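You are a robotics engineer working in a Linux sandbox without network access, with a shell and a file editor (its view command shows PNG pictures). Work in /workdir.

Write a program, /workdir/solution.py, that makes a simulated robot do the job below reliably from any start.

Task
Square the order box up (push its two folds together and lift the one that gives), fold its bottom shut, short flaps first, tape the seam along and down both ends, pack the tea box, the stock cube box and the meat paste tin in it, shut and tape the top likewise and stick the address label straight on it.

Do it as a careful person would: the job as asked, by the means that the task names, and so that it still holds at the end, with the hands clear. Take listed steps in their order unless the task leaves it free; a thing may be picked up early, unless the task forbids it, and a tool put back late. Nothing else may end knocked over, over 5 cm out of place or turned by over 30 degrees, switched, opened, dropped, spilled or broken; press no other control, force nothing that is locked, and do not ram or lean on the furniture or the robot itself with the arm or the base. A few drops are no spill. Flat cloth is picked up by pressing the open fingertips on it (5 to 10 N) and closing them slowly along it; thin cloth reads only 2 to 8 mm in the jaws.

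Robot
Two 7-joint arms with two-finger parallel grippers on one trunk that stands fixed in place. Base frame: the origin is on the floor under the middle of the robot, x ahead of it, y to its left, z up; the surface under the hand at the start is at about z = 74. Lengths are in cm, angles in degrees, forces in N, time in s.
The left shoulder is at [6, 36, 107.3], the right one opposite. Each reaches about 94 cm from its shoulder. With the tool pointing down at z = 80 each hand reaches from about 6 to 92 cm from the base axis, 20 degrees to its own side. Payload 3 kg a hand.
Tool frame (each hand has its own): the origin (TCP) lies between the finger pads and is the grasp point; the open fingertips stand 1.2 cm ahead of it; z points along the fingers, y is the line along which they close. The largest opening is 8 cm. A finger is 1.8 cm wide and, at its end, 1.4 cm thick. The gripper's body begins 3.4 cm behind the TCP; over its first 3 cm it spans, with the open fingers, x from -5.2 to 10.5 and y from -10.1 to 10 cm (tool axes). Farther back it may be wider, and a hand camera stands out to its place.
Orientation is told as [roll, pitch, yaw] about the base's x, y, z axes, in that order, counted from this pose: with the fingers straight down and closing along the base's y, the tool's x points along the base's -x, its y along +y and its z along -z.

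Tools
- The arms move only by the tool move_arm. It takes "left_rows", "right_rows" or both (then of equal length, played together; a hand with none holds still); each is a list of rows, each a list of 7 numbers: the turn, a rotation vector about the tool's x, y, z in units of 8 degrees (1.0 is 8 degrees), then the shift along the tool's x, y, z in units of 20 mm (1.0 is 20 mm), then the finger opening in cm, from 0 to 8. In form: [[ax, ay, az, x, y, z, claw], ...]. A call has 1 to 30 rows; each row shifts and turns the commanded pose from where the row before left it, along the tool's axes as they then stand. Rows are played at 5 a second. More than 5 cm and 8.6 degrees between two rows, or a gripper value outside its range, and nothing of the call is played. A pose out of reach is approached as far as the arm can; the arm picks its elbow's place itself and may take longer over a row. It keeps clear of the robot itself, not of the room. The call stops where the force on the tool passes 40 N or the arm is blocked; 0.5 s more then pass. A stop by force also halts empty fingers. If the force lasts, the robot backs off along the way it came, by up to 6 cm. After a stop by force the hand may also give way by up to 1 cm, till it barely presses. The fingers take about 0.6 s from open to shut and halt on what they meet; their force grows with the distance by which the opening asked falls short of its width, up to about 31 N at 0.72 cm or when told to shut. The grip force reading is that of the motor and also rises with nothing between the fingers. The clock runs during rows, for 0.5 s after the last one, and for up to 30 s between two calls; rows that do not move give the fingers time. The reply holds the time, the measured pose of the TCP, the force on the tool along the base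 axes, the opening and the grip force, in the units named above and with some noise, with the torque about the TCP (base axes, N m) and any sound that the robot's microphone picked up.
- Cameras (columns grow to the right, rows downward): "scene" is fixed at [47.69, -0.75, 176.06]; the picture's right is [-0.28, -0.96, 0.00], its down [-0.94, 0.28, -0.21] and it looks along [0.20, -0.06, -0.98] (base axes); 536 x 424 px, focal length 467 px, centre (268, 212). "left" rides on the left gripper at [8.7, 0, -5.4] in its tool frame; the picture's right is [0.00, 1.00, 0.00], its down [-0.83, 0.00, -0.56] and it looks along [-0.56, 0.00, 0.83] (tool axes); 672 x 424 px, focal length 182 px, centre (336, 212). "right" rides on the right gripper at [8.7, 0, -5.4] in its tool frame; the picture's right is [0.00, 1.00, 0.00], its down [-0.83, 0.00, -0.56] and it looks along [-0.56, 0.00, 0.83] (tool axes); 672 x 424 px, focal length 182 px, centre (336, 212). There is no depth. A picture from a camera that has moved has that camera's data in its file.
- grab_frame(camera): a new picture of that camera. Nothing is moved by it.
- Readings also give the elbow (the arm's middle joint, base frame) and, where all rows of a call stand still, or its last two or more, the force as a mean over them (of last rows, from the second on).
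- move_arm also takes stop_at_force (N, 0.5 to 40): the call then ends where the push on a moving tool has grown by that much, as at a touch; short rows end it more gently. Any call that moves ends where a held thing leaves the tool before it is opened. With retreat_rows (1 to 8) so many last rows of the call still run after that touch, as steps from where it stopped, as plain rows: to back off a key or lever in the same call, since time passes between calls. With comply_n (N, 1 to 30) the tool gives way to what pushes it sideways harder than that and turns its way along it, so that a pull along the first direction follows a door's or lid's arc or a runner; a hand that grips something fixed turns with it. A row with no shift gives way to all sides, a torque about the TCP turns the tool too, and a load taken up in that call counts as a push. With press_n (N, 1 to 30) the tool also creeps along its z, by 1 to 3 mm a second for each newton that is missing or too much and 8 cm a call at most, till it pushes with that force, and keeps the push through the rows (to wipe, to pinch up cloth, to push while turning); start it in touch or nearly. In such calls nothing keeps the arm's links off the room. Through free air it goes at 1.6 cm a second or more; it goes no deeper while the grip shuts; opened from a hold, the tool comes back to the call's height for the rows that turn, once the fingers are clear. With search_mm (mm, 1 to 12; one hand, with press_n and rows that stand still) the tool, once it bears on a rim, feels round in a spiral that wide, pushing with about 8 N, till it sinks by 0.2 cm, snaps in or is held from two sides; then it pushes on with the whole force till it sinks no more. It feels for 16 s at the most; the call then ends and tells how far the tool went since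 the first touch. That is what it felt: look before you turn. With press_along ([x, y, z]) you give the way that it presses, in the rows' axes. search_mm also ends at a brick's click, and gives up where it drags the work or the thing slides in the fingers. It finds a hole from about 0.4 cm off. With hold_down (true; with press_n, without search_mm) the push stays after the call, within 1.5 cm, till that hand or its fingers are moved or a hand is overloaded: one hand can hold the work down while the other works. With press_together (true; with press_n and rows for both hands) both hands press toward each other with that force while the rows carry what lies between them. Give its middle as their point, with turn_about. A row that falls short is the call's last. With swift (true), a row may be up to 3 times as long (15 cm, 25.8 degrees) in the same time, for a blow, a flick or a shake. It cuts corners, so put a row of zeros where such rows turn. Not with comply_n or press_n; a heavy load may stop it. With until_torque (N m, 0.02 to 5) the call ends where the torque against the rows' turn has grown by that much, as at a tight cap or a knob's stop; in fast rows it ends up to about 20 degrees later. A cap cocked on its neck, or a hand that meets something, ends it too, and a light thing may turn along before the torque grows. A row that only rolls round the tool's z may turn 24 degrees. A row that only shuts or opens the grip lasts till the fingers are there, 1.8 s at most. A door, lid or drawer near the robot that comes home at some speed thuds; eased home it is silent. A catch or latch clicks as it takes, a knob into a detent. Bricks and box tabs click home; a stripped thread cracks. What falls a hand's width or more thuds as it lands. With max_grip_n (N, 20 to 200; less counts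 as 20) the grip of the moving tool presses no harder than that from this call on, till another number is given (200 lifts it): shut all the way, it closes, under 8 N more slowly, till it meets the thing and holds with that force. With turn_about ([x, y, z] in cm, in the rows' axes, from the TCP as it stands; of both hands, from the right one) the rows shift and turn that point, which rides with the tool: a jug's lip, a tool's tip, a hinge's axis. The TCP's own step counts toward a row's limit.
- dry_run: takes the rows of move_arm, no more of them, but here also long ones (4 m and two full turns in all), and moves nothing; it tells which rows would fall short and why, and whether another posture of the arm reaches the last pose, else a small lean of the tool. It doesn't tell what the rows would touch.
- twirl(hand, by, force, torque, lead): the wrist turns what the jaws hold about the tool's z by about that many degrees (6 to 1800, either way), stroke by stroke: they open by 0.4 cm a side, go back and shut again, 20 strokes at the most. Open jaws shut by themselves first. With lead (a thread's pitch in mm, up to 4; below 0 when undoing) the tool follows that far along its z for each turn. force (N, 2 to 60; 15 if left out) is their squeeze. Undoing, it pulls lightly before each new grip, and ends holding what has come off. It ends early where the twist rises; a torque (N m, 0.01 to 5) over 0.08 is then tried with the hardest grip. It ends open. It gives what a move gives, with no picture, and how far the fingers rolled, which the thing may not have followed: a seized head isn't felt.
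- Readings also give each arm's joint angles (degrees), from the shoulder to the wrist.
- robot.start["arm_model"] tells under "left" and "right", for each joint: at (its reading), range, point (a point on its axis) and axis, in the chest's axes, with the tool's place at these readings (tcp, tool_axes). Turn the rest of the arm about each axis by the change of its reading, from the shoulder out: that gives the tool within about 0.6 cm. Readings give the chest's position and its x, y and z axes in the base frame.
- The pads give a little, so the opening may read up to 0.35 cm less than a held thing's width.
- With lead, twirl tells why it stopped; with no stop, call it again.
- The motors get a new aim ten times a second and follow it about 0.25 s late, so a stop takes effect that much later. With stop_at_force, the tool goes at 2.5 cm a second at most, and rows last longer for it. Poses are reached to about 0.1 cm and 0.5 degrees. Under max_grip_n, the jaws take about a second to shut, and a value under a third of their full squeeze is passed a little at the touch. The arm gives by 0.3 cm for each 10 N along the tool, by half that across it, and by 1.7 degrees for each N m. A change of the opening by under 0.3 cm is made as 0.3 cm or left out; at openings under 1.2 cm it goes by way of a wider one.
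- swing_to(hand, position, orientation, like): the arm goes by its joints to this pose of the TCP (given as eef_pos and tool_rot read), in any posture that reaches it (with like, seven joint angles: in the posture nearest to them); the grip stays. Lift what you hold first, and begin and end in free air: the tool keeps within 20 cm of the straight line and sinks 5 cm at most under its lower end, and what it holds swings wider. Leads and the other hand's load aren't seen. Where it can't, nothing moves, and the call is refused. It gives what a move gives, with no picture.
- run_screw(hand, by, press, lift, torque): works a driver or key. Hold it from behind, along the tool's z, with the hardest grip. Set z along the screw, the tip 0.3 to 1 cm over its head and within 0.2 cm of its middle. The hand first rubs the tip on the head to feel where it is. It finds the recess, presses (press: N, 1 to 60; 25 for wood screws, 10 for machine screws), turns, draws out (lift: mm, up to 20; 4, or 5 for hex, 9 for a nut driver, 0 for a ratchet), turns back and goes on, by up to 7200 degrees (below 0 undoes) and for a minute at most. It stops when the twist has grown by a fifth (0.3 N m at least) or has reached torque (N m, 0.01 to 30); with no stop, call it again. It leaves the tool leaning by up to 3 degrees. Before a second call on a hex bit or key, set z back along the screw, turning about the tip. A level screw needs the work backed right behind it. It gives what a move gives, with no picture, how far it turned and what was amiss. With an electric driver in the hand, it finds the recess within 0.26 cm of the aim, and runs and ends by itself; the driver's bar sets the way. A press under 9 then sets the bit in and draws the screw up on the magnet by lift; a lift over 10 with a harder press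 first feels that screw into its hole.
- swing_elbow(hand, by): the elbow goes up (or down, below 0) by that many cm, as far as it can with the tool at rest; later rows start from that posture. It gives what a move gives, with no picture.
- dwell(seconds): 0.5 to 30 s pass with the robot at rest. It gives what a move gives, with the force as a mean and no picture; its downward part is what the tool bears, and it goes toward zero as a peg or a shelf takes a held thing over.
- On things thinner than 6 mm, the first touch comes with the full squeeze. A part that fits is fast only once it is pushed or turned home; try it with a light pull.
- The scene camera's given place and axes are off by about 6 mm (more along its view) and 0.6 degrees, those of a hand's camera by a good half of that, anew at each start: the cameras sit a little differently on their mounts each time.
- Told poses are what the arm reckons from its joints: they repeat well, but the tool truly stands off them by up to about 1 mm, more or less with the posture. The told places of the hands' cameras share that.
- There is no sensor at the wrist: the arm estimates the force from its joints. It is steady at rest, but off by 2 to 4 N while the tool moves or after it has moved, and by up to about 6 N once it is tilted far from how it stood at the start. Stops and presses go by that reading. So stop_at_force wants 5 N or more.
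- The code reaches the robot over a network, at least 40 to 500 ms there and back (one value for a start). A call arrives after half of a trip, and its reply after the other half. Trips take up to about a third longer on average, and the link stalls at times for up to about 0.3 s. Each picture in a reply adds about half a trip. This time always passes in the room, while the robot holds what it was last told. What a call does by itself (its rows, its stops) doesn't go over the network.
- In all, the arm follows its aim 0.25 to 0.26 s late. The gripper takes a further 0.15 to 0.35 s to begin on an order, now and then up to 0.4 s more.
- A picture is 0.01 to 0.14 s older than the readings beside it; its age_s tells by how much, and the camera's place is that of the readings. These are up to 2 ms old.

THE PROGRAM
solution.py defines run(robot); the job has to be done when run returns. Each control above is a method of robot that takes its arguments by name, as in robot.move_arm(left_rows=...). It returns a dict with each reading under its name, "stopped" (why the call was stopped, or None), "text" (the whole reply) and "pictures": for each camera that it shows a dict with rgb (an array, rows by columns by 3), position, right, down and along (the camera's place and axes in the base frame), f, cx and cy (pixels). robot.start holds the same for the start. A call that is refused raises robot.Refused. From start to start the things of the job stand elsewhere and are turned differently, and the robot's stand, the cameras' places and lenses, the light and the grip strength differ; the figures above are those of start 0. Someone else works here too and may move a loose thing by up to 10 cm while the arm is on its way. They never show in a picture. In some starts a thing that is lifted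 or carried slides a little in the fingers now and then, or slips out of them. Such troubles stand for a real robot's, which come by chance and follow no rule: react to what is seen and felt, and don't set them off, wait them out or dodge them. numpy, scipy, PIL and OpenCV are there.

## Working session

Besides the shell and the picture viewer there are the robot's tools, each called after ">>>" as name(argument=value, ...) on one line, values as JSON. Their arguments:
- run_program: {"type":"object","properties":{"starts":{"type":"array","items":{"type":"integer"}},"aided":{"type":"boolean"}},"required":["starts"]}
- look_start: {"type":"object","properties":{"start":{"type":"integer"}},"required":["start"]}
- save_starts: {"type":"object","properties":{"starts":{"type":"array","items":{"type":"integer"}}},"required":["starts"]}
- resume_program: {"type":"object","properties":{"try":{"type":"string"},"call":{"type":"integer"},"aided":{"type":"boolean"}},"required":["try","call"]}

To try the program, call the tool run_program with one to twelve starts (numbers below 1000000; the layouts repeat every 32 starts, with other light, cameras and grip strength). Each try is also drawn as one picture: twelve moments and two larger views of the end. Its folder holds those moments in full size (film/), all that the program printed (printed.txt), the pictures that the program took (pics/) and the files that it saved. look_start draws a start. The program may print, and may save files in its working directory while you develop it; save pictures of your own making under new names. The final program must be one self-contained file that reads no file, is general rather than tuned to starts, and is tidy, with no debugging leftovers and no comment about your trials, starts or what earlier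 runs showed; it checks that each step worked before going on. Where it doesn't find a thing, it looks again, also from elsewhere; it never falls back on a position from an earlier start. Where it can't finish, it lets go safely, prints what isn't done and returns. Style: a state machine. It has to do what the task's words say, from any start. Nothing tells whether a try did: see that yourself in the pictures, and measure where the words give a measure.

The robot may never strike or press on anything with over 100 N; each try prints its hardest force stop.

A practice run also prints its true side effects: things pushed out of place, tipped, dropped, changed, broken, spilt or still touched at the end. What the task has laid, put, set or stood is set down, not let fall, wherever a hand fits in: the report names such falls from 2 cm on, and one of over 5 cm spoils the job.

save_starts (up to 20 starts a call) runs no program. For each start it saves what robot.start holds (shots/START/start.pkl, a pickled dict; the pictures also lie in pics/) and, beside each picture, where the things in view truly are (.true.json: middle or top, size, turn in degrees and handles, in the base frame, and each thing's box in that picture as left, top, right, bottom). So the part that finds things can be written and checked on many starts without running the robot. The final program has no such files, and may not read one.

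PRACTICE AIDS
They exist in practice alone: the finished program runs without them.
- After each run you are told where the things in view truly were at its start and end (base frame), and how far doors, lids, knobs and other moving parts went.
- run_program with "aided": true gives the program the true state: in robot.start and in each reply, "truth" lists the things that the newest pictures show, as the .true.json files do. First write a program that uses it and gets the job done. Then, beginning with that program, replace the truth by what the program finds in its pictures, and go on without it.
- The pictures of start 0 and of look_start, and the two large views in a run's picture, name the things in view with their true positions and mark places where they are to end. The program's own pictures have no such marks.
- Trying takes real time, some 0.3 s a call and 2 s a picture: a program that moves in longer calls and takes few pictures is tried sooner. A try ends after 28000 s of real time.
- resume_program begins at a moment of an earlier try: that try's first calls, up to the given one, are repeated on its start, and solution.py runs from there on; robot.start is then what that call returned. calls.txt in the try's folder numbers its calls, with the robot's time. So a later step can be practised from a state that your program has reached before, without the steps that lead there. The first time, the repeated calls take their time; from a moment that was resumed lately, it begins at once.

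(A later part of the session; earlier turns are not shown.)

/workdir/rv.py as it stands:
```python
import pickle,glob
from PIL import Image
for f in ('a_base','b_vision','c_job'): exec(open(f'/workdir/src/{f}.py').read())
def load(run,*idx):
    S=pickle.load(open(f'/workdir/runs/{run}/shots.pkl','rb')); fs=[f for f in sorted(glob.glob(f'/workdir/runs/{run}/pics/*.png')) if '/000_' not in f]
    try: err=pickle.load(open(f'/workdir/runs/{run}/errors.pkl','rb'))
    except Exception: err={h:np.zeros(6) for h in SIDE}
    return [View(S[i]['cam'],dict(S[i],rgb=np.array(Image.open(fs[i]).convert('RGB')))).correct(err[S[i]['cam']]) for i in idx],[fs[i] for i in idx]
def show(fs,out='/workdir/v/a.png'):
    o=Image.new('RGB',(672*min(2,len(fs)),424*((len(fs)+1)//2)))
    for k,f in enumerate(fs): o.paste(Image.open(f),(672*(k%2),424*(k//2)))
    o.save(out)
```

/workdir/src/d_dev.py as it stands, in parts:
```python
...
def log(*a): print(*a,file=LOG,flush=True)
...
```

View /workdir/v/a.png

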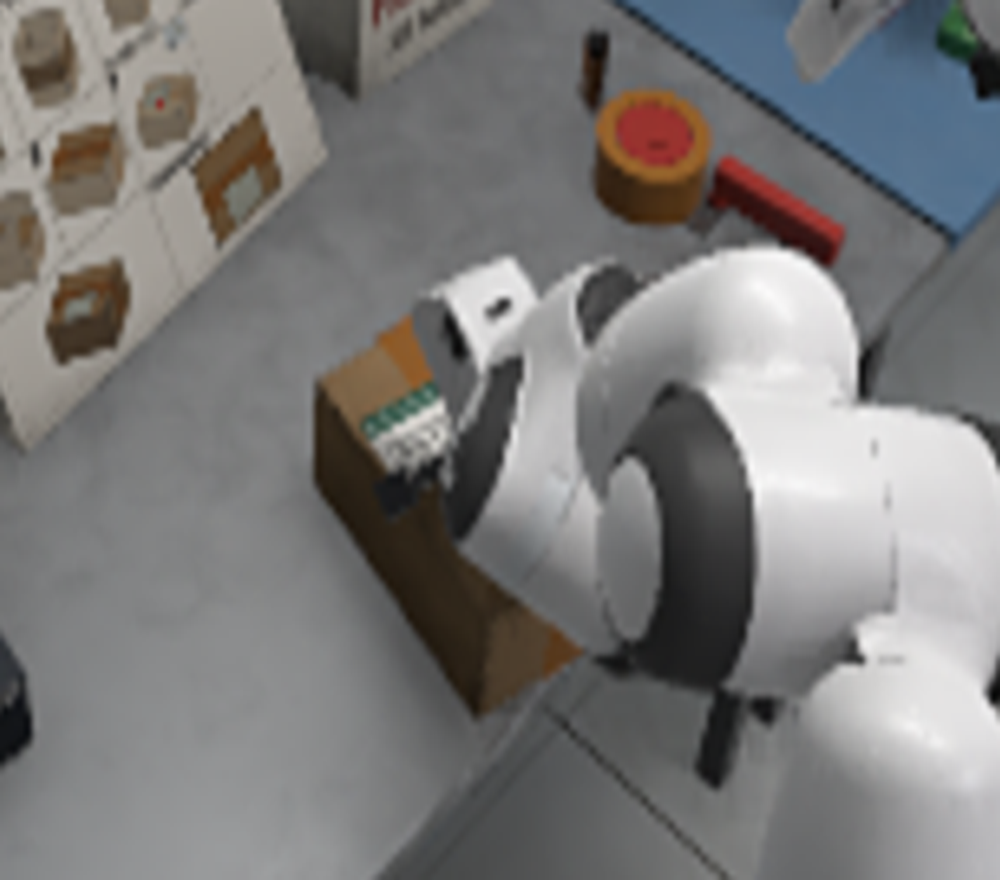

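```bash
cd /workdir; grep "^==" runs/091_start81/log.txt | tr '\n' ' '; echo; awk '/== tape/{n++} n>=2' runs/091_start81/log.txt | sed -E 's/ q\[[^]]*\]//g; s/(w[0-9.]+( g[0-9]+)?)\[[^]]*\]/\1/g' | cut -c1-170 | head -90
```

```text
== calibrate call 0 t0 == survey call 18 t14 == square call 36 t28 == stand_on_end call 51 t67 == fold_short_flaps call 65 t97 == fold_long_flaps call 79 t127 == tape call 98 t165 == inspect_tape call 155 t280 == tidy_gun call 163 t289 == turn_upright call 166 t290 == pack call 183 t330 == pack call 205 t370 == pack call 227 t411 == fold_short_flaps call 249 t451 == fold_long_flaps call 273 t496 == tape call 292 t533 == inspect_tape call 353 t655 == inspect_tape call 373 t682 == inspect_tape call 440 t811 == inspect_tape call 460 t840 == inspect_tape call 527 t966 == tidy_gun call 536 t979 == label call 539 t981 == smooth_label call 558 t1018 
== tape call 292 t533
293 t537 l[49.0,12.0,39.0] F[-1,0,2] w7.97 r[48.9,-32.0,39.0] F[1,1,0] w8.00  
   THING p78 tape gun [62.1,-67.8,17.1] [0.5,0.98][0.51,0.35] err[-0.0,-0.4,0.1] ([64.7, -64.9, 76.9], 17.0, 0)
296 t539 l[49.0,11.9,39.0] F[-1,0,2] w7.97 r[48.9,-32.0,39.0] F[1,1,0] w8.00  
   things tape[0.5,0.98]err[-0.0,-0.4,0.1] label[0.9,0.74]err[-0.2,0.4,-89.8]
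   BOX p80 long flaps ajar -> long flaps ajar[62.1,-9.9,-13.3] [0.91,0.9][0.56,0.59][0.82,0.69] err[0.2,0.2,-0.5] bbf90 btf44 fbf90 ftf44 lbf90 ltf92 lw88 rbf90 rtf90 ([6
299 t544 r[56.2,-69.6,24.9] F[-1,1,2] w8.00  
   THING p82 tape gun [62.3,-67.5,16.8] [1.0] err[0.2,-0.2,-0.2] ([64.7, -64.9, 76.9], 17.0, 0)
301 t546 r[60.4,-68.2,14.9] F[0,0,1] w8.00  
   THING p83 tape gun [62.1,-67.5,16.7] [0.9] err[0.1,-0.1,-0.3] ([64.7, -64.9, 76.9], 17.0, 0)
303 t547 r[62.1,-67.5,8.9] F[0,0,1] w5.00  
304 t550 r[62.1,-67.5,3.0] F[-1,0,2] w5.00  
305 t552 r[62.1,-67.4,3.0] F[-3,0,2] w2.20 g21  
306 t554 r[62.1,-67.5,20.9] F[0,2,-4] w2.20 g21  
307 t560 r[59.6,-38.0,29.0] F[1,3,-2] w2.20 g21  
308 t563 r[77.9,-28.9,25.8] F[-1,4,0] w2.20 g21  
309 t565 r[81.4,-14.5,25.9] F[1,5,-2] w2.20 g21  
310 t567 l[57.3,-4.6,39.7] F[-1,0,1] w7.97  
   SLIP p84 ('[0.1,0.0,0.2]', np.float64(0.7)) [0.78] true [0.2,0.0,0.0] 0.2
312 t569 l[54.0,-7.8,22.0] F[0,0,2] w7.97  
313 t572 l[54.1,-7.9,12.2] F[-1,1,14] w7.83  
314 t572 l[54.2,-7.9,12.1] F[-2,1,14] w7.80  
315 t573 l[54.1,-7.9,11.9] F[-1,2,14] w7.78  
316 t574 l[54.2,-7.9,11.8] F[-2,2,17] w7.75  
317 t575 l[54.2,-7.9,11.8] F[-3,3,20] w7.75  
318 t576 l[54.2,-7.9,11.8] F[-4,4,22] w7.75  
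319 t578 r[77.9,-13.8,21.9] F[1,6,0] w2.20 g21 L[-4,4,22]  
320 t583 r[75.6,-13.3,24.3] F[5,4,-2] w2.58 g21 L[-4,4,22]  heard: rip, snap, rip
321 t588 r[75.4,-13.1,28.0] F[3,2,-2] w2.25 g21 L[-3,4,22]  heard: rip
322 t591 r[73.4,-12.6,30.4] F[3,3,-1] w2.20 g21 L[-3,3,22]  
323 t591 r[73.3,-12.6,30.1] F[3,5,-1] w2.20 g21 L[-3,4,22]  
324 t592 r[73.4,-12.6,29.8] F[1,4,1] w2.20 g21 L[-3,3,22]  
325 t593 r[73.3,-12.6,29.7] F[0,4,0] w2.20 g21 L[-3,3,22]  
326 t594 r[73.3,-12.6,29.6] F[1,5,4] w2.20 g21 L[-3,3,22]  heard: rip
327 t595 r[73.3,-12.6,29.6] F[2,4,8] w2.20 g21 L[-3,3,22]  
328 t597 r[67.9,-11.3,29.6] F[3,4,7] w2.20 g21 L[-2,3,21]  heard: rip
329 t600 l[59.7,15.5,18.8] F[1,1,1] w7.97  
330 t605 l[65.7,-2.4,13.2] F[1,1,0] w5.97  
331 t607 l[65.7,-2.4,11.8] F[1,1,3] w5.97  
332 t607 l[65.8,-2.4,11.8] F[1,1,9] w5.97  
333 t608 l[65.8,-2.4,11.8] F[2,1,13] w5.97  
334 t609 l[65.8,-2.4,11.8] F[1,1,17] w5.97  
335 t610 l[65.9,-2.4,11.8] F[0,1,19] w5.97  
336 t616 r[50.3,-7.1,29.5] F[5,4,8] w2.20 g21 L[0,1,19]  heard: rip, rip, rip, rip
337 t619 r[34.3,-3.3,18.2] F[2,4,7] w2.20 g21 L[1,0,18]  heard: rip
338 t622 r[32.3,-2.8,16.7] F[-4,5,9] w2.27 g21 L[0,0,19]  
339 t624 r[32.7,-2.9,16.6] F[-7,8,7] w2.27 g21 L[1,1,19]  
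340 t626 r[32.8,-3.2,11.5] F[-11,6,11] w2.88 g21 L[0,1,20]  
341 t629 r[38.6,-4.6,19.0] F[-6,6,6] w2.85 g21 L[0,1,19]  
342 t630 r[40.0,-4.8,19.9] F[-10,5,12] w2.85 g21 L[0,1,19]  
343 t631 r[41.3,-5.3,20.2] F[2,4,-1] w2.48 g21 L[-1,1,19]  
344 t632 r[42.4,-5.5,20.9] F[0,5,-3] w2.48 g21 L[0,1,19]  
345 t634 r[37.6,-4.4,20.8] F[2,4,-2] w2.48 g21 L[0,1,20]  heard: snap
346 t637 r[38.8,-29.4,28.3] F[3,5,-1] w2.23 g21 L[0,1,20]  
347 t644 r[61.7,-63.9,21.6] F[-2,1,-3] w2.20 g21 L[0,1,18]  
348 t645 r[62.0,-67.8,20.5] F[-1,1,-4] w2.20 g21 L[0,1,18]  
349 t648 r[62.1,-67.4,4.6] F[-1,1,-2] w2.20 g21 L[0,2,18]  
350 t650 r[62.1,-67.4,3.0] F[0,0,1] w2.20 g21 L[1,1,1] TOUCH 
351 t652 r[62.1,-67.4,3.0] F[-1,1,3] w5.00 L[1,1,1]  
352 t654 r[62.1,-67.5,23.9] F[-2,0,0] w5.00 L[2,1,1]  
353 t655 l[65.9,-2.4,22.5] F[2,0,-1] w5.97  
== inspect_tape call 353 t655
354 t659 l[49.1,12.1,39.0] F[1,1,0] w7.97 r[49.0,-32.0,39.0] F[0,0,0] w8.00  
   things tape[0.6,0.98]err[-0.0,-0.4,-0.1] label[0.92,0.71]err[-0.2,0.4,-89.9]
   BOX p85 shut -> shut[69.3,-10.4,-7.0] [0.81,0.81][0.72,0.87] err[0.3,0.1,-0.2] bbf90 btf90 fbf90 ftf90 lbf90 ltf92 lw88 rbf90 rtf90 ([68.2, -19.1, 79.2], 173.0, 90)
359 t662 l[44.7,-2.4,20.7] F[2,0,1] w7.97  
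361 t664 l[44.8,-2.4,27.6] F[0,0,2] w7.97  
   TAPE p87 False
362 t666 l[60.9,-9.2,22.2] F[0,-1,0] w7.97  
363 t669 l[61.0,-9.2,11.9] F[0,-1,1] w7.97  
364 t670 l[61.0,-9.2,11.8] F[-1,1,5] w7.95  
365 t670 l[61.0,-9.2,11.8] F[-3,3,11] w7.95  
366 t671 l[61.0,-9.2,11.8] F[-5,5,17] w7.95  
367 t672 l[61.0,-9.2,11.8] F[-5,5,18] w7.95  
368 t673 l[61.0,-9.2,11.8] F[-6,6,20] w7.95  
369 t674 l[61.0,-9.2,11.8] F[-6,6,22] w7.95  
370 t677 l[54.2,-8.4,11.8] F[7,-1,21] w7.95  
SETBACK the box had to be slid back to its place
371 t678 l[54.2,-8.4,11.8] F[7,0,22] w7.95  
372 t679 r[49.0,-31.9,39.0] F[0,1,1] w8.00 L[7,0,22]  
373 t682 l[54.0,-8.3,24.4] F[0,0,1] w7.97 r[49.0,-31.9,39.0] F[0,1,1] w8.00  
== inspect_tape call 373 t682
374 t683 l[49.1,11.9,39.0] F[0,-1,2] w7.97 r[49.0,-32.0,39.0] F[0,1,2] w8.00  
   things tape[0.55,0.98]err[-0.0,-0.4,-0.1] label[0.9,0.61]err[-0.2,0.4,-89.9]
   BOX p90 shut -> shut[62.0,-10.0,-12.0] [0.92,0.86][0.82,0.82] err[0.2,0.2,-0.6] bbf90 btf90 fbf90 ftf90 lbf90 ltf92 lw88 rbf90 rtf90 ([60.3, -18.7, 79.2], 168.0, 90)
379 t687 l[38.2,0.2,20.8] F[0,2,1] w7.97  
380 swing left [-15, -10, 64, 152, -25, 14, 62]
382 t689 l[38.2,0.1,27.6] F[0,1,1] w7.97  
   TAPE p92 False
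383 t692 r[56.9,-69.6,25.0] F[-1,1,0] w8.00  
```

```bash
cd /workdir; python - <<'E'
from rv import *
V,fs=load('091_start81',87,89,92,94)
show(fs)
E
cat nw.py; python nw.py 091
```

```text
import re,glob,sys
import numpy as np
for d in sorted(sum([glob.glob(f'runs/{r}_start*') for r in sys.argv[1:]],[])):
    L=[l for l in open(d+'/log.txt').read().split('\n')]
    R=[]
    for l in L:
        m=re.match(r'(\d+) t\d+ r\[(.*?)\] F\[(.*?)\] w([\d.]+)( g(\d+))?(.*)',l)
        if m: R.append((int(m[1]),np.array(eval(m[2])),eval(m[3]),float(m[4]),m[6],re.findall(r'heard: ([a-z, ]*)',m[7])))
    for i in range(3,len(R)-4):
        if 4.5<R[i][1][2]-R[i+1][1][2]<5.8 and R[i][4] and abs(R[i][1][2]-R[i-1][1][2])<0.3 and R[i][1][0]<42:
            a,b,c=R[i-1:i+2]
            cut=next((k for k in range(2,8) if 'snap' in str(R[i+k][5])),None)
            print(d[5:],a[0],'g',a[4],'top' if a[1][2]<20 else 'bot',f"x {a[1][0]:.1f} +{b[1][0]-a[1][0]:.1f} +{c[1][0]-b[1][0]:.1f}  Fx {R[i-2][2][0]} {a[2][0]} {b[2][0]} {c[2][0]}",b[5],c[5],'cut',cut)
091_start64 144 g 35 bot x 32.7 +0.2 +0.2  Fx 2 2 -2 -5 [] ['rip'] cut 4
091_start64 379 g 35 top x 32.6 +0.1 +0.1  Fx 0 -2 -7 -7 [] ['rip, snap, rip'] cut 3
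091_start67 145 g 39 bot x 32.8 +0.6 +0.2  Fx 6 7 0 -2 ['rip'] ['rip'] cut 3
091_start67 358 g 39 top x 32.7 +0.2 +0.1  Fx 5 6 0 -1 ['rip'] ['rip, snap, rip'] cut 4
091_start68 144 g 39 bot x 34.2 +0.3 +0.0  Fx 0 0 -6 -6 [] ['rip'] cut 4
091_start68 342 g 39 top x 32.6 +0.4 +0.0  Fx -2 -6 -6 -9 [] ['rip, snap, rip'] cut 3
091_start70 144 g 41 bot x 32.9 +0.1 +0.1  Fx -2 -1 -5 -8 ['rip'] ['rip'] cut 3
091_start70 382 g 41 top x 32.8 +0.1 +0.2  Fx -2 -4 -10 -8 ['rip'] ['rip, snap, rip'] cut 4
091_start71 142 g 22 bot x 32.1 +0.6 +0.2  Fx 0 0 -5 -4 ['rip'] ['rip'] cut 7
091_start71 355 g 22 top x 32.1 +0.3 +0.1  Fx -2 0 -4 -7 ['rip'] ['rip, snap, rip'] cut 3
091_start76 142 g 43 bot x 33.8 +0.5 +0.2  Fx 2 2 -3 -4 ['rip'] ['rip'] cut 4
091_start76 350 g 43 top x 32.8 +0.2 +0.2  Fx 2 0 -4 -4 ['rip'] ['rip, snap, rip'] cut 3
091_start78 152 g 24 bot x 32.3 +0.1 +0.2  Fx 1 1 -4 -6 ['rip'] ['rip'] cut 4
091_start78 402 g 24 top x 32.2 +0.2 +0.1  Fx 1 0 -5 -4 ['rip'] ['rip, snap, rip'] cut 3
091_start79 174 g 30 bot x 33.0 +0.1 +0.2  Fx 0 -1 -5 -7 ['rip'] ['rip'] cut 3
091_start79 453 g 30 top x 32.2 +0.1 +0.2  Fx -2 -2 -7 -7 ['rip'] ['rip, snap, rip'] cut 7
091_start81 142 g 21 bot x 33.6 +0.3 +0.2  Fx 3 -1 -5 -3 [] ['rip'] cut 3
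091_start81 338 g 21 top x 32.3 +0.4 +0.1  Fx 2 -4 -7 -11 [] [] cut 6
091_start81 422 g 21 top x 31.9 +0.3 +0.3  Fx 1 -6 -9 -8 [] [] cut 6
091_start81 509 g 21 top x 31.9 +0.6 +0.1  Fx 2 -8 -9 -12 [] [] cut 5
091_start89 150 g 29 bot x 33.2 +0.2 +0.2  Fx -1 -1 -6 -8 ['rip'] ['rip'] cut 7
091_start89 385 g 29 top x 32.6 +0.2 +0.1  Fx -2 -3 -8 -8 [] ['rip, snap, rip'] cut 3
091_start92 150 g 35 bot x 32.6 +0.4 +0.1  Fx 3 3 -1 -1 ['rip'] ['rip'] cut 3
091_start92 346 g 35 top x 32.6 +0.3 +-0.1  Fx 4 4 0 -4 ['rip'] ['rip, snap, rip'] cut 3
```

View /workdir/v/a.png

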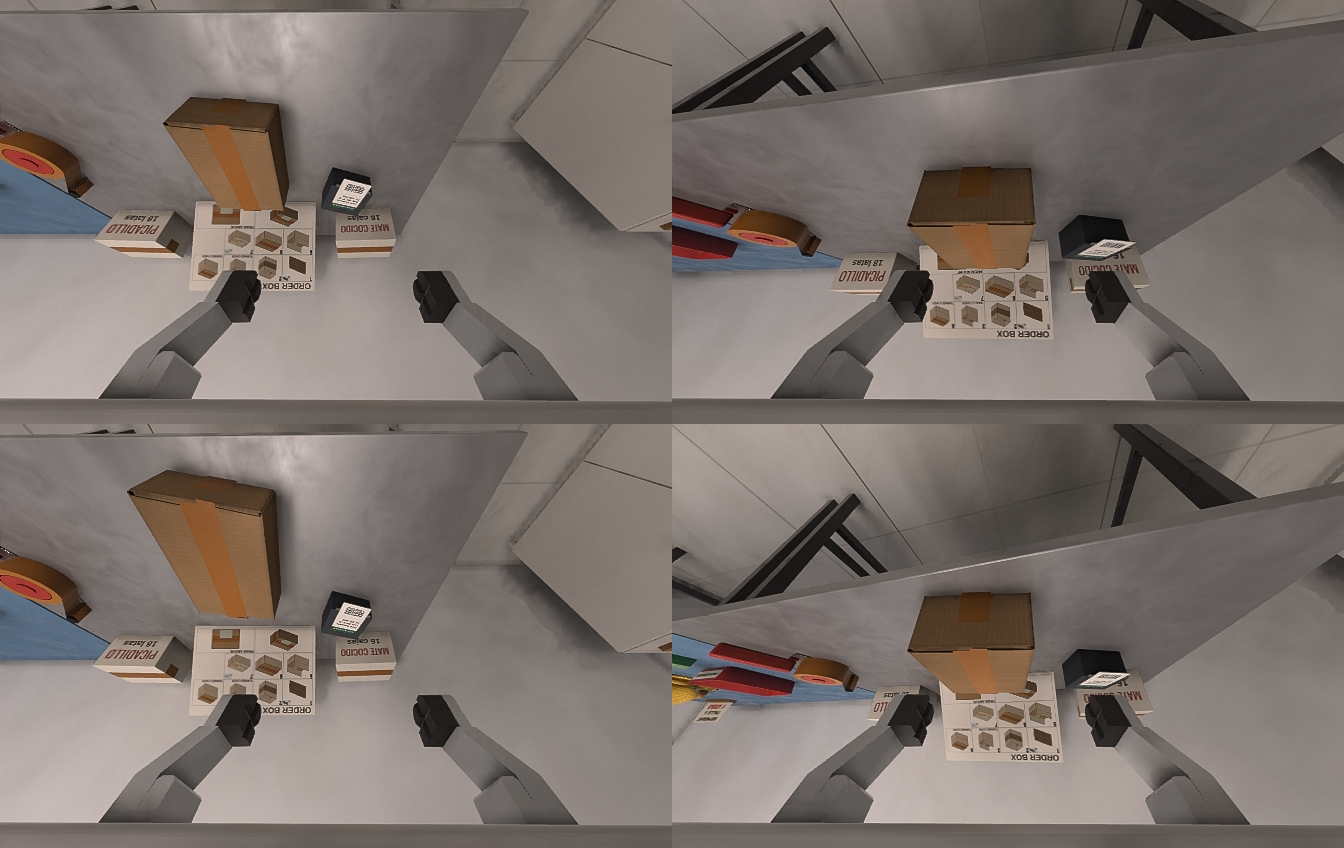

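```bash
cd /workdir; f(){ sed -E 's/ q\[[^]]*\]//g; s/(w[0-9.]+( g[0-9]+)?)\[[^]]*\]/\1/g' | cut -c1-200; }; grep "^==" runs/091_start64/log.txt | tr '\n' ' '; echo; awk '/^38[3-9] /{p=1} p' runs/091_start64/log.txt | f | head -36; echo ------; awk '/== tape/{p=1} p' runs/091_start85/log.txt | f | head -56
```

```text
== calibrate call 0 t0 == survey call 18 t16 == square call 36 t29 == stand_on_end call 51 t71 == fold_short_flaps call 65 t101 == fold_long_flaps call 80 t131 == tape call 100 t170 == inspect_tape call 158 t285 == tidy_gun call 166 t295 == turn_upright call 169 t296 == pack call 186 t338 == pack call 209 t380 == pack call 228 t403 == pack call 247 t427 == pack call 269 t467 == fold_short_flaps call 291 t508 == fold_long_flaps call 315 t554 == tape call 334 t590 == inspect_tape call 391 t704 == tidy_gun call 401 t720 == tidy_gun call 421 t744 == tidy_gun call 432 t758 == tidy_gun call 443 t771 == tidy_gun call 455 t786 == tidy_gun call 467 t802 == tidy_gun call 479 t817 
383 t683 r[39.8,-3.0,19.8] F[0,-7,-6] w2.21 g35 L[2,-1,15]  heard: snap
384 t685 r[35.0,-1.9,19.7] F[2,-4,-6] w2.21 g34 L[2,-1,15]  
385 t688 r[38.1,-27.3,28.2] F[0,-7,-5] w2.20 g35 L[1,0,14]  
386 t693 r[63.8,-47.3,25.5] F[-1,-5,2] w0.00 g27 L[0,-1,1] stopped in row 22 (right hand): the held thing left the tool; the commanded pose is now the measured one 
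387 t697 r[68.0,-58.0,4.5] F[-2,-2,0] w0.00 g27 L[0,-2,-1]  
388 t699 r[68.0,-57.9,2.8] F[-1,-4,1] w0.00 g26 L[1,-1,0]  
389 t701 r[68.0,-58.0,2.8] F[-1,-4,1] w4.98 L[1,-1,0]  
390 t702 r[68.0,-57.9,24.0] F[-1,-2,0] w4.98 L[2,-1,2]  
391 t704 l[66.0,-0.5,22.6] F[1,-1,-2] w5.96  
== inspect_tape call 391 t704
392 t707 l[48.9,14.0,39.1] F[0,-1,0] w7.96 r[49.0,-29.9,39.0] F[0,-2,0] w7.97  
393 swing right [8, -33, 0, 148, -4, 45, 11]
   things tape[0.0,0.0]- label[0.86,0.66]err[0.1,0.5,-89.3]
   BOX p95 shut -> shut[62.3,-8.1,-13.4] [0.84,0.94][0.83,0.87] err[0.2,0.1,-1.3] bbf90 btf90 fbf90 ftf90 lbf90 ltf92 lw88 rbf90 rtf91 ([60.5, -16.7, 79.2], 168.0, 90)
398 t717 l[38.9,2.7,20.5] F[1,-2,1] w7.96  
399 swing left [2, -9, 43, 154, -32, 13, 62]
401 t720 l[38.7,2.6,27.6] F[2,0,-2] w7.96  
   TAPE p97 True
== tidy_gun call 401 t720
402 t722 l[49.0,13.9,39.2] F[1,-1,-1] w7.96 r[48.9,-30.1,39.0] F[1,-4,0] w7.97  
   THING p100 tape gun None [0.0,0.0][0.0,0.0]  ([76.9, -22.5, 76.7], 21.0, 176)
405 t725 l[55.9,25.9,38.2] F[1,-2,-1] w7.96 r[56.0,-42.0,38.1] F[-1,-4,0] w7.97  
   THING p102 tape gun None [0.0,0.0][0.0,0.0]  ([76.9, -22.5, 76.7], 21.0, 176)
408 t728 l[44.2,9.0,43.8] F[1,-1,-1] w7.96 r[44.1,-25.1,43.9] F[0,-4,1] w7.97  
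   THING p104 tape gun None [0.0,0.0][0.0,0.0]  ([76.9, -22.5, 76.7], 21.0, 176)
411 t730 l[48.9,13.9,39.0] F[1,-1,0] w7.96 r[48.9,-30.1,38.9] F[-1,-4,2] w7.97  
   THING p106 tape gun [73.4,-21.9,20.0,1.0] [0.12,0.65][0.28,0.97] err[0.1,0.1,-1.0] ([76.9, -22.5, 76.7], 21.0, 176)
414 t736 r[67.8,-24.0,25.1] F[0,-3,1] w7.97  
   THING p108 tape gun [73.3,-21.8,20.6,1.0] [0.95] err[0.1,0.2,-0.4] ([76.9, -22.5, 76.7], 21.0, 176)
416 t738 r[71.4,-22.5,14.8] F[3,-2,2] w7.97  
   THING p109 tape gun [73.2,-21.8,20.6,1.0] [0.92] err[0.0,0.2,-0.4] ([76.9, -22.5, 76.7], 21.0, 176)
418 t739 r[71.2,-22.6,11.7] F[1,-4,2] w5.50 stopped in row 2 (right hand): the force on the tool passed its limit at 40 N (the readings are from after the stop); the commanded pose is now the measured
SETBACK stopped in row 2 (right hand): the force on the tool passed its limit at 40 N (the readings are from after the stop); the commanded pose is now the measured one
419 t741 l[48.8,13.9,39.0] F[0,0,1] w7.96  
420 t743 r[71.2,-22.5,11.7] F[-2,-4,1] w7.96  
421 t744 l[48.9,13.9,39.0] F[1,-2,0] w7.96 r[71.2,-22.5,25.6] F[0,-4,0] w7.96  
------
== tape call 106 t192
107 t195 l[49.0,16.4,39.1] F[-1,-1,0] w7.99 r[49.0,-27.6,39.0] F[-1,2,0] w7.99  
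   THING p38 tape gun [69.1,-47.4,10.1] [0.98,0.99] err[0.1,-0.1,0.1] ([71.9, -45.1, 76.9], 10.0, 0)
110 t197 l[49.0,16.4,39.0] F[0,-1,0] w7.99 r[49.0,-27.5,39.0] F[-1,1,0] w7.99  
   things tea[1.0,0.9]err[0.1,-0.1,-0.1] stock[0.0,0.85]err[-0.1,0.1,-2.2] meat[0.5,1.0]err[0.0,0.1,0.0] tape[0.98,0.99]err[0.1,-0.0,0.1] label[0.91,0.56]err[0.1,0.4,89.9]
   BOX p40 long flaps ajar -> long flaps ajar[62.1,-5.4,-11.7] [0.47,0.95][0.3,0.7][0.59,0.43] err[0.2,0.3,0.3] bbf45 fbf45 lbf97 lw88 rbf97 ([59.7, -14.1, 87.6], -12.0, 90)
113 t202 r[63.2,-48.4,24.8] F[1,2,0] w7.99  
   THING p42 tape gun [69.1,-47.3,9.9] [1.0] err[0.1,-0.0,-0.1] ([71.9, -45.1, 76.9], 10.0, 0)
115 t204 r[67.0,-47.6,14.9] F[-1,4,-1] w7.99  
   THING p43 tape gun [69.0,-47.3,9.9] [0.89] err[-0.0,0.0,-0.1] ([71.9, -45.1, 76.9], 10.0, 0)
117 t205 r[69.0,-47.4,9.0] F[-1,1,0] w4.99  
118 t208 r[69.0,-47.4,3.0] F[0,4,1] w4.99  
119 t210 r[69.0,-47.4,3.0] F[-1,4,2] w2.21 g26  
120 t212 r[69.0,-47.4,20.6] F[-1,1,0] w0.00 g20 stopped in row 8 (right hand): the held thing left the tool; the commanded pose is now the measured one 
121 t214 r[69.0,-47.4,20.6] F[-1,1,1] w5.04  
122 t215 r[69.0,-47.4,23.9] F[0,1,-2] w5.04  
SETBACK the tape gun slipped from the jaws
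123 t216 l[49.0,16.4,39.0] F[-1,0,0] w7.99  
124 t217 r[69.0,-47.4,23.9] F[-1,1,-2] w6.53  
125 t219 l[49.0,16.4,39.0] F[0,0,1] w7.99 r[68.9,-47.4,33.9] F[-1,3,0] w6.53  
== tape call 125 t219
126 t222 l[49.0,16.6,39.0] F[-2,0,1] w7.99 r[49.1,-27.4,39.0] F[-2,2,0] w7.99  
   THING p44 tape gun [63.8,-52.3,75.2,1.0] [0.42,0.41][0.5,0.78] err[1.1,0.5,-2.8] ([66.4, -50.7, 76.7], 78.0, 176)
129 t224 l[49.0,16.6,39.0] F[-2,-1,1] w7.99 r[49.0,-27.4,39.0] F[-1,2,0] w7.99  
   things tea[1.0,0.9]err[0.1,-0.1,-0.1] stock[0.0,0.71]err[-0.0,0.2,-10.0] meat[0.6,1.0]err[0.1,0.1,0.0] tape[0.44,0.78]err[1.1,0.5,-3.1] label[0.92,0.57]err[0.1,0.4,90.0]
   BOX p46 long flaps ajar -> long flaps ajar[62.1,-5.4,-11.6] [0.49,0.93][0.3,0.7][0.59,0.43] err[0.2,0.3,0.5] bbf45 fbf45 lbf97 lw88 rbf97 ([59.7, -14.1, 87.6], -12.0, 90)
132 t230 r[62.2,-58.0,24.8] F[-2,2,-1] w7.99  
   THING p48 tape gun [63.7,-53.4,77.3,1.0] [0.95] err[0.1,0.0,0.3] ([66.1, -50.7, 76.7], 77.0, 176)
134 t233 r[63.1,-55.4,14.9] F[-2,0,-2] w7.99  
   THING p49 tape gun [63.5,-53.4,77.4,1.0] [0.93] err[0.0,0.1,0.4] ([66.0, -50.7, 76.7], 77.0, 176)
136 t234 r[63.0,-55.7,9.0] F[0,2,2] w4.99  
137 t237 r[63.0,-55.7,3.0] F[0,2,3] w4.99  
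138 t239 r[63.0,-55.8,3.0] F[0,0,3] w2.21 g26  
139 t242 r[61.7,-54.8,20.9] F[-2,4,-5] w2.21 g26  
140 t249 r[60.7,-33.6,28.9] F[-6,3,-8] w2.21 g26  
141 t250 r[60.4,-33.6,29.0] F[-6,3,-8] w2.21 g27  
142 t255 l[69.2,29.6,24.7] F[2,1,-1] w1.01  
143 t257 r[60.4,-33.7,47.8] F[-5,4,-9] w2.21 g26  
144 t262 r[65.8,13.4,36.1] F[-5,2,-6] w2.21 g26  
145 t264 l[67.8,22.7,24.7] F[0,2,-1] w1.01  
146 t267 l[66.7,17.1,24.6] F[2,6,-5] w1.01  
147 t271 l[70.6,35.5,36.1] F[-1,-1,0] w1.01  
148 t274 l[69.1,29.3,45.7] F[0,0,-1] w6.05 stopped in row 9 (right hand): the held thing left the tool; the commanded pose is now the measured one heard: thud
149 t275 r[65.8,13.3,36.1] F[-7,3,-5] w5.02  
150 t276 r[65.8,13.3,36.1] F[-7,3,-5] w5.02  
SETBACK stopped in row 9 (right hand): the held thing left the tool; the commanded pose is now the measured one
151 t278 l[69.1,29.4,45.7] F[-1,0,0] w7.54  
152 t279 r[65.8,13.3,36.1] F[-7,3,-5] w6.53  
153 t280 l[69.1,29.4,45.7] F[-1,0,0] w7.54 r[65.8,13.3,36.1] F[-7,3,-5] w6.53  
== tape call 153 t280
154 t284 l[49.0,16.6,39.0] F[0,-1,0] w7.99 r[48.9,-27.4,38.9] F[-1,2,0] w7.99  
   THING p50 tape gun None [0.1,0.13][0.0,0.0]  ([51.4, 22.0, 76.7], 35.0, 174)
157 t287 l[55.9,28.5,38.0] F[-1,0,0] w7.99 r[56.0,-39.4,38.0] F[0,2,-2] w7.99  
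   THING p52 tape gun None [0.0,0.0][0.0,0.0]  ([51.4, 22.0, 76.7], 35.0, 174)
160 t291 l[44.0,11.7,43.9] F[-1,0,1] w7.99 r[44.2,-22.4,44.0] F[-2,3,0] w7.99  
   THING p54 tape gun None [0.05,0.14][0.0,0.05]  ([51.4, 22.0, 76.7], 35.0, 174)
```

View /workdir/runs/091_start85/film.png

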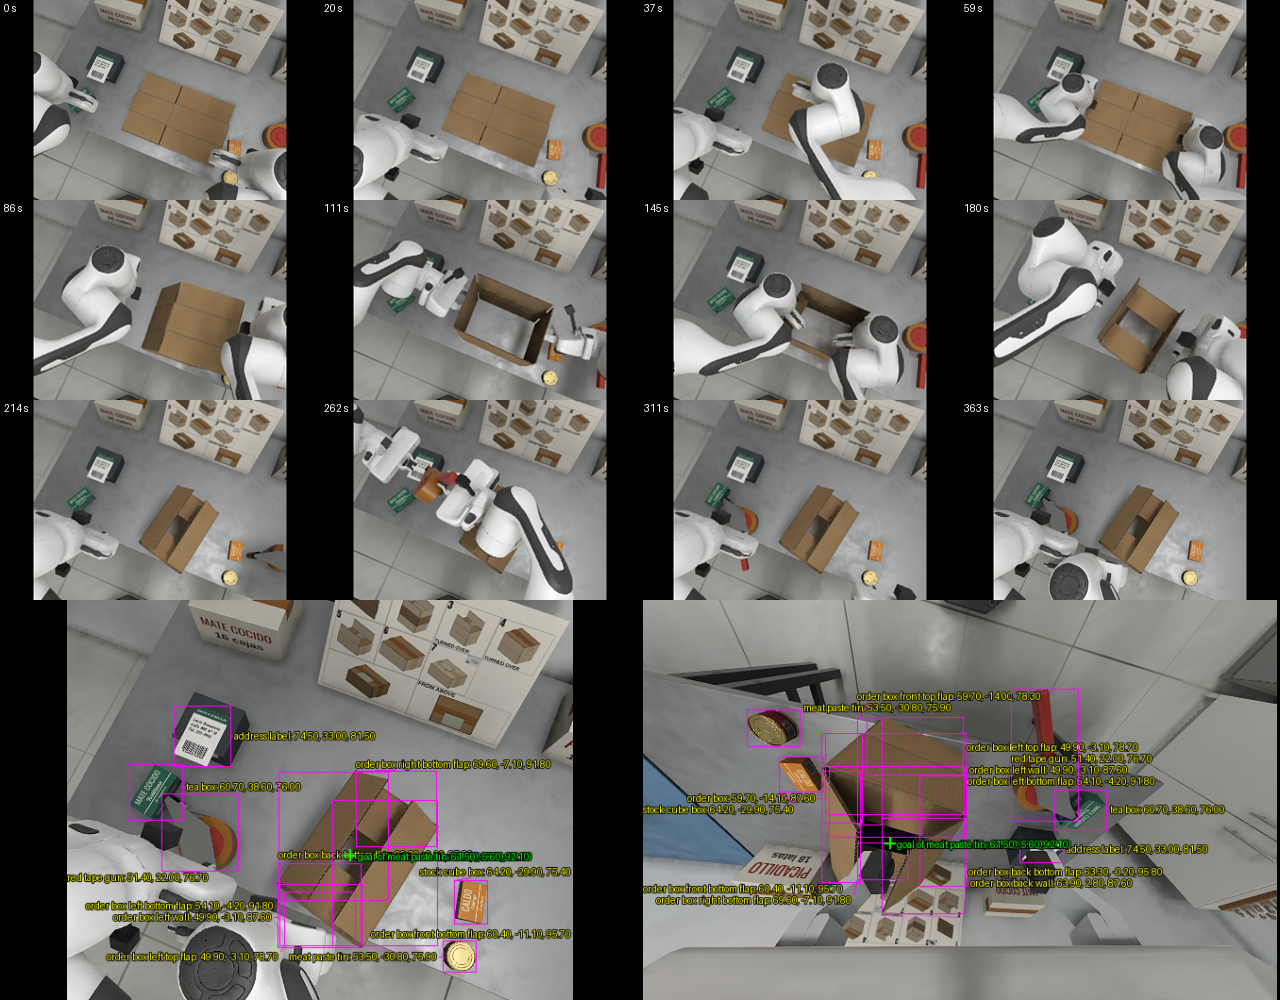

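View /workdir/runs/091_start64/film.png

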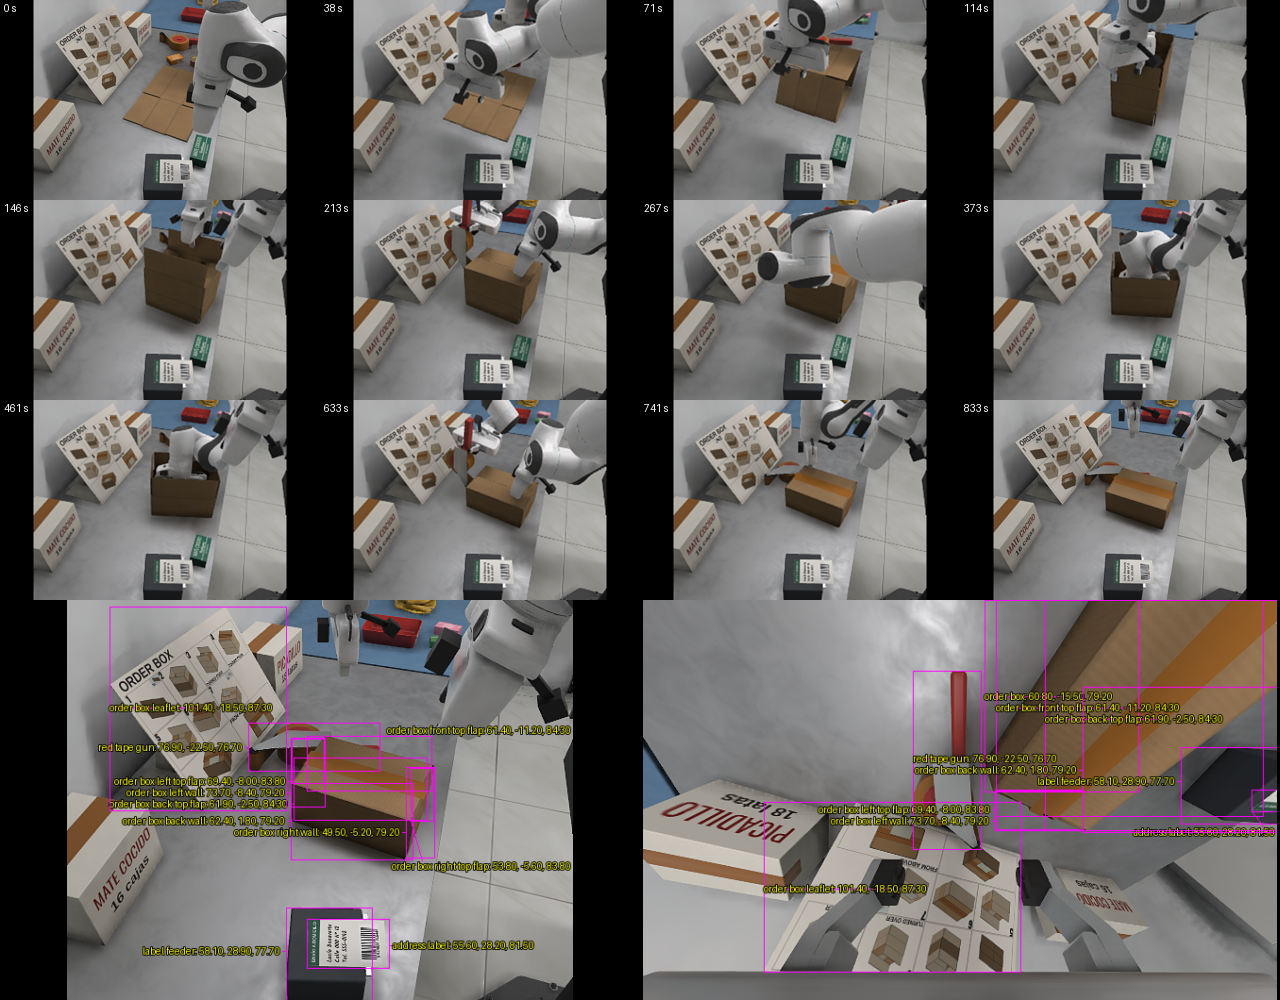

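```bash
cd /workdir; python - <<'E'
import glob,re
n=0
for d in sorted(glob.glob('runs/0[6-9]*_start*')):
    try: L=open(d+'/log.txt').read().split('\n')
    except: continue
    if not L[0].startswith('== calib'): continue
    st=''
    n+=1
    for i,l in enumerate(L):
        if l.startswith('=='): st=l.split()[1]
        if 'held thing left' in l and not l.startswith('SETBACK'):
            nxt=next((m for m in L[i:] if m.startswith('   THING')),'')
            print(d[5:],st,re.sub(r' q\[.*','',l)[:70],'|',' '.join(nxt.split()[2:4]),nxt[nxt.rfind('(['):])
print(n)
E
grep -A8 "THING p56\|THING p5[6-9]" runs/091_start85/log.txt | cut -c1-330 | head -20
```

```text
064_start3 pack 187 t376 r[66.8,-25.3,25.9] F[0,1,1] w2.53 | stock cube ([67.2, -27.4, 75.4], 43.0, 0)
067_start1 pack 242 t436 l[71.3,11.4,25.6] F[0,2,0] w3.02 | tea box ([72.1, 14.3, 76.0], -177.0, 0)
067_start3 pack 192 t384 r[68.7,-34.9,25.2] F[1,1,0] w2.76 | stock cube ([67.5, -36.6, 75.4], 3.0, 0)
067_start7 tape 112 t221 r[70.5,-59.5,18.3] F[0,-2,0] w0.00 g23 | tape gun ([69.9, -63.4, 76.7], 52.0, 176)
075_start42 tape 319 t608 r[64.1,-52.0,14.3] F[1,1,0] w0.00 g19 | tape gun ([63.9, -48.5, 76.9], 20.0, 0)
075_start46 tape 144 t263 r[67.0,-50.9,12.3] F[0,0,0] w0.00 g27 | stock cube ([80.0, -21.9, 75.4], 24.0, 0)
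075_start46 tape 353 t668 r[67.1,-50.8,11.5] F[0,2,0] w0.00 g27 |  
075_start55 tape 156 t294 r[65.0,-65.9,16.4] F[-2,0,2] w0.00 g22 | stock cube ([73.0, -46.0, 75.4], -81.0, 0)
075_start63 tape 296 t539 r[63.7,-47.4,18.2] F[1,0,-2] w0.00 g19 | tape gun ([64.5, -53.2, 76.9], 35.0, 0)
085_start50 pack 197 t395 r[72.5,-26.5,25.7] F[2,0,1] w3.05 | stock cube ([71.1, -28.0, 75.4], -6.0, 0)
085_start53 tape 391 t896 r[63.1,-41.2,25.9] F[0,-2,-2] w0.00 g17 |  
085_start59 tape 303 t567 r[74.2,-58.8,10.3] F[0,1,0] w0.00 g25 | tape gun ([76.9, -56.4, 76.9], 14.0, 0)
088_start33 pack 206 t367 r[76.1,-22.9,25.4] F[-1,0,0] w1.68 | stock cube ([77.3, -25.7, 75.4], -74.0, 0)
088_start33 tape 370 t660 r[68.6,-40.3,24.9] F[0,-2,0] w0.00 g27 | tape gun ([64.4, -39.9, 76.9], -67.0, 0)
088_start45 tape 118 t200 r[69.0,-42.5,17.1] F[0,1,-1] w0.00 g23 | tape gun ([69.9, -44.8, 76.7], 47.0, 176)
088_start62 pack 219 t471 r[50.6,-36.5,11.2] F[1,1,-2] w4.75 | meat paste ([50.3, -39.0, 75.9], -93.0, 0)
088_start62 pack 259 t547 l[52.7,31.0,25.1] F[-1,2,2] w3.29 | tea box ([53.7, 33.0, 76.0], 24.0, 0)
088_start63 pack 302 t534 r[83.9,-27.5,11.4] F[-2,1,-2] w4.55 | meat paste ([84.7, -27.0, 75.9], 82.0, 0)
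091_start64 pack 224 t399 r[58.6,-39.6,21.1] F[0,-3,1] w4.35[0.1,-16.0,19.9] | meat paste ([59.4, -38.1, 75.9], 176.0, 0)
091_start64 tape 386 t693 r[63.8,-47.3,25.5] F[-1,-5,2] w0.00 g27[32.7,38.6,-25.8] | tape gun ([76.9, -22.5, 76.7], 21.0, 176)
091_start70 pack 244 t442 l[57.6,22.9,25.9] F[1,-1,-1] w3.94[0.1,0.1,-45.7] | tea box ([56.8, 26.3, 76.0], -43.0, 0)
091_start78 pack 242 t446 r[67.9,-23.7,11.3] F[1,0,-2] w3.74[0.0,-16.1,39.9] | meat paste ([68.5, -23.9, 75.9], -114.0, 0)
091_start79 tape 122 t242 r[73.8,-47.5,21.0] F[0,0,-1] w0.00 g24[0.0,-0.3,5.3] | tape gun ([65.3, -58.8, 76.9], -22.0, 0)
091_start85 tape 120 t212 r[69.0,-47.4,20.6] F[-1,1,0] w0.00 g20[-0.2,0.0,10.0] | tape gun ([66.4, -50.7, 76.7], 78.0, 176)
091_start85 tape 148 t274 l[69.1,29.3,45.7] F[0,0,-1] w6.05[0.4,0.0,-76.2] | tape gun ([51.4, 22.0, 76.7], 35.0, 174)
58
   THING p56 tape gun [47.4,21.3,35.9,1.0] [0.17,0.45][0.9,0.13] err[-0.4,-0.0,0.9] ([51.4, 22.0, 76.7], 35.0, 174)
166 t300 l[49.0,16.6,39.0] F[0,0,-1] w7.99[0.1,-19.6,-0.2] q[8,-26,18,141,-1,46,25] r[49.0,-27.5,38.9] F[-1,2,0] w7.99[0.1,-19.9,0.0] q[-10,-34,21,147,12,46,3]  
   things tea[0.94,0.78]err[0.1,-0.1,0.1] MOVED 2.2 stock[0.0,0.84]err[-0.1,0.1,-3.2] meat[0.65,1.0]err[0.1,0.1,-0.5] tape[0.9,0.16]err[-0.4,-0.0,1.0] label[0.91,0.56]err[0.1,0.4,90.0]
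   BOX p58 long flaps ajar -> long flaps ajar[62.1,-5.4,-11.7] [0.49,0.87][0.32,0.61][0.56,0.39] err[0.2,0.3,0.3] bbf45 fbf45 lbf97 lw88 rbf97 ([59.7, -14.1, 87.6], -12.0, 90)
169 t305 r[44.9,2.6,29.6] F[-1,3,2] w7.99[-0.9,-6.4,12.0] q[-5,0,51,125,-6,50,37]  
   SHORT right by 16.1 q [-5, 0, 51, 125, -6, 50, 37] elbow [12.0,-30.0,139.0] right hand would fall short: row 1 (row 1: the arm would meet the other arm; short by 16.1 cm and 25.0 degrees; no clear posture reaches the last pose from here)
SETBACK an arm did not reach its place
171 t306 l[49.0,16.6,39.0] F[0,-2,1] w7.99[0.1,-19.6,-0.2] q[8,-26,18,141,-1,46,25]  
172 t307 r[44.9,2.6,29.6] F[-2,3,2] w7.99[-0.8,-6.5,11.9] q[-5,0,51,126,-5,50,37]  
```

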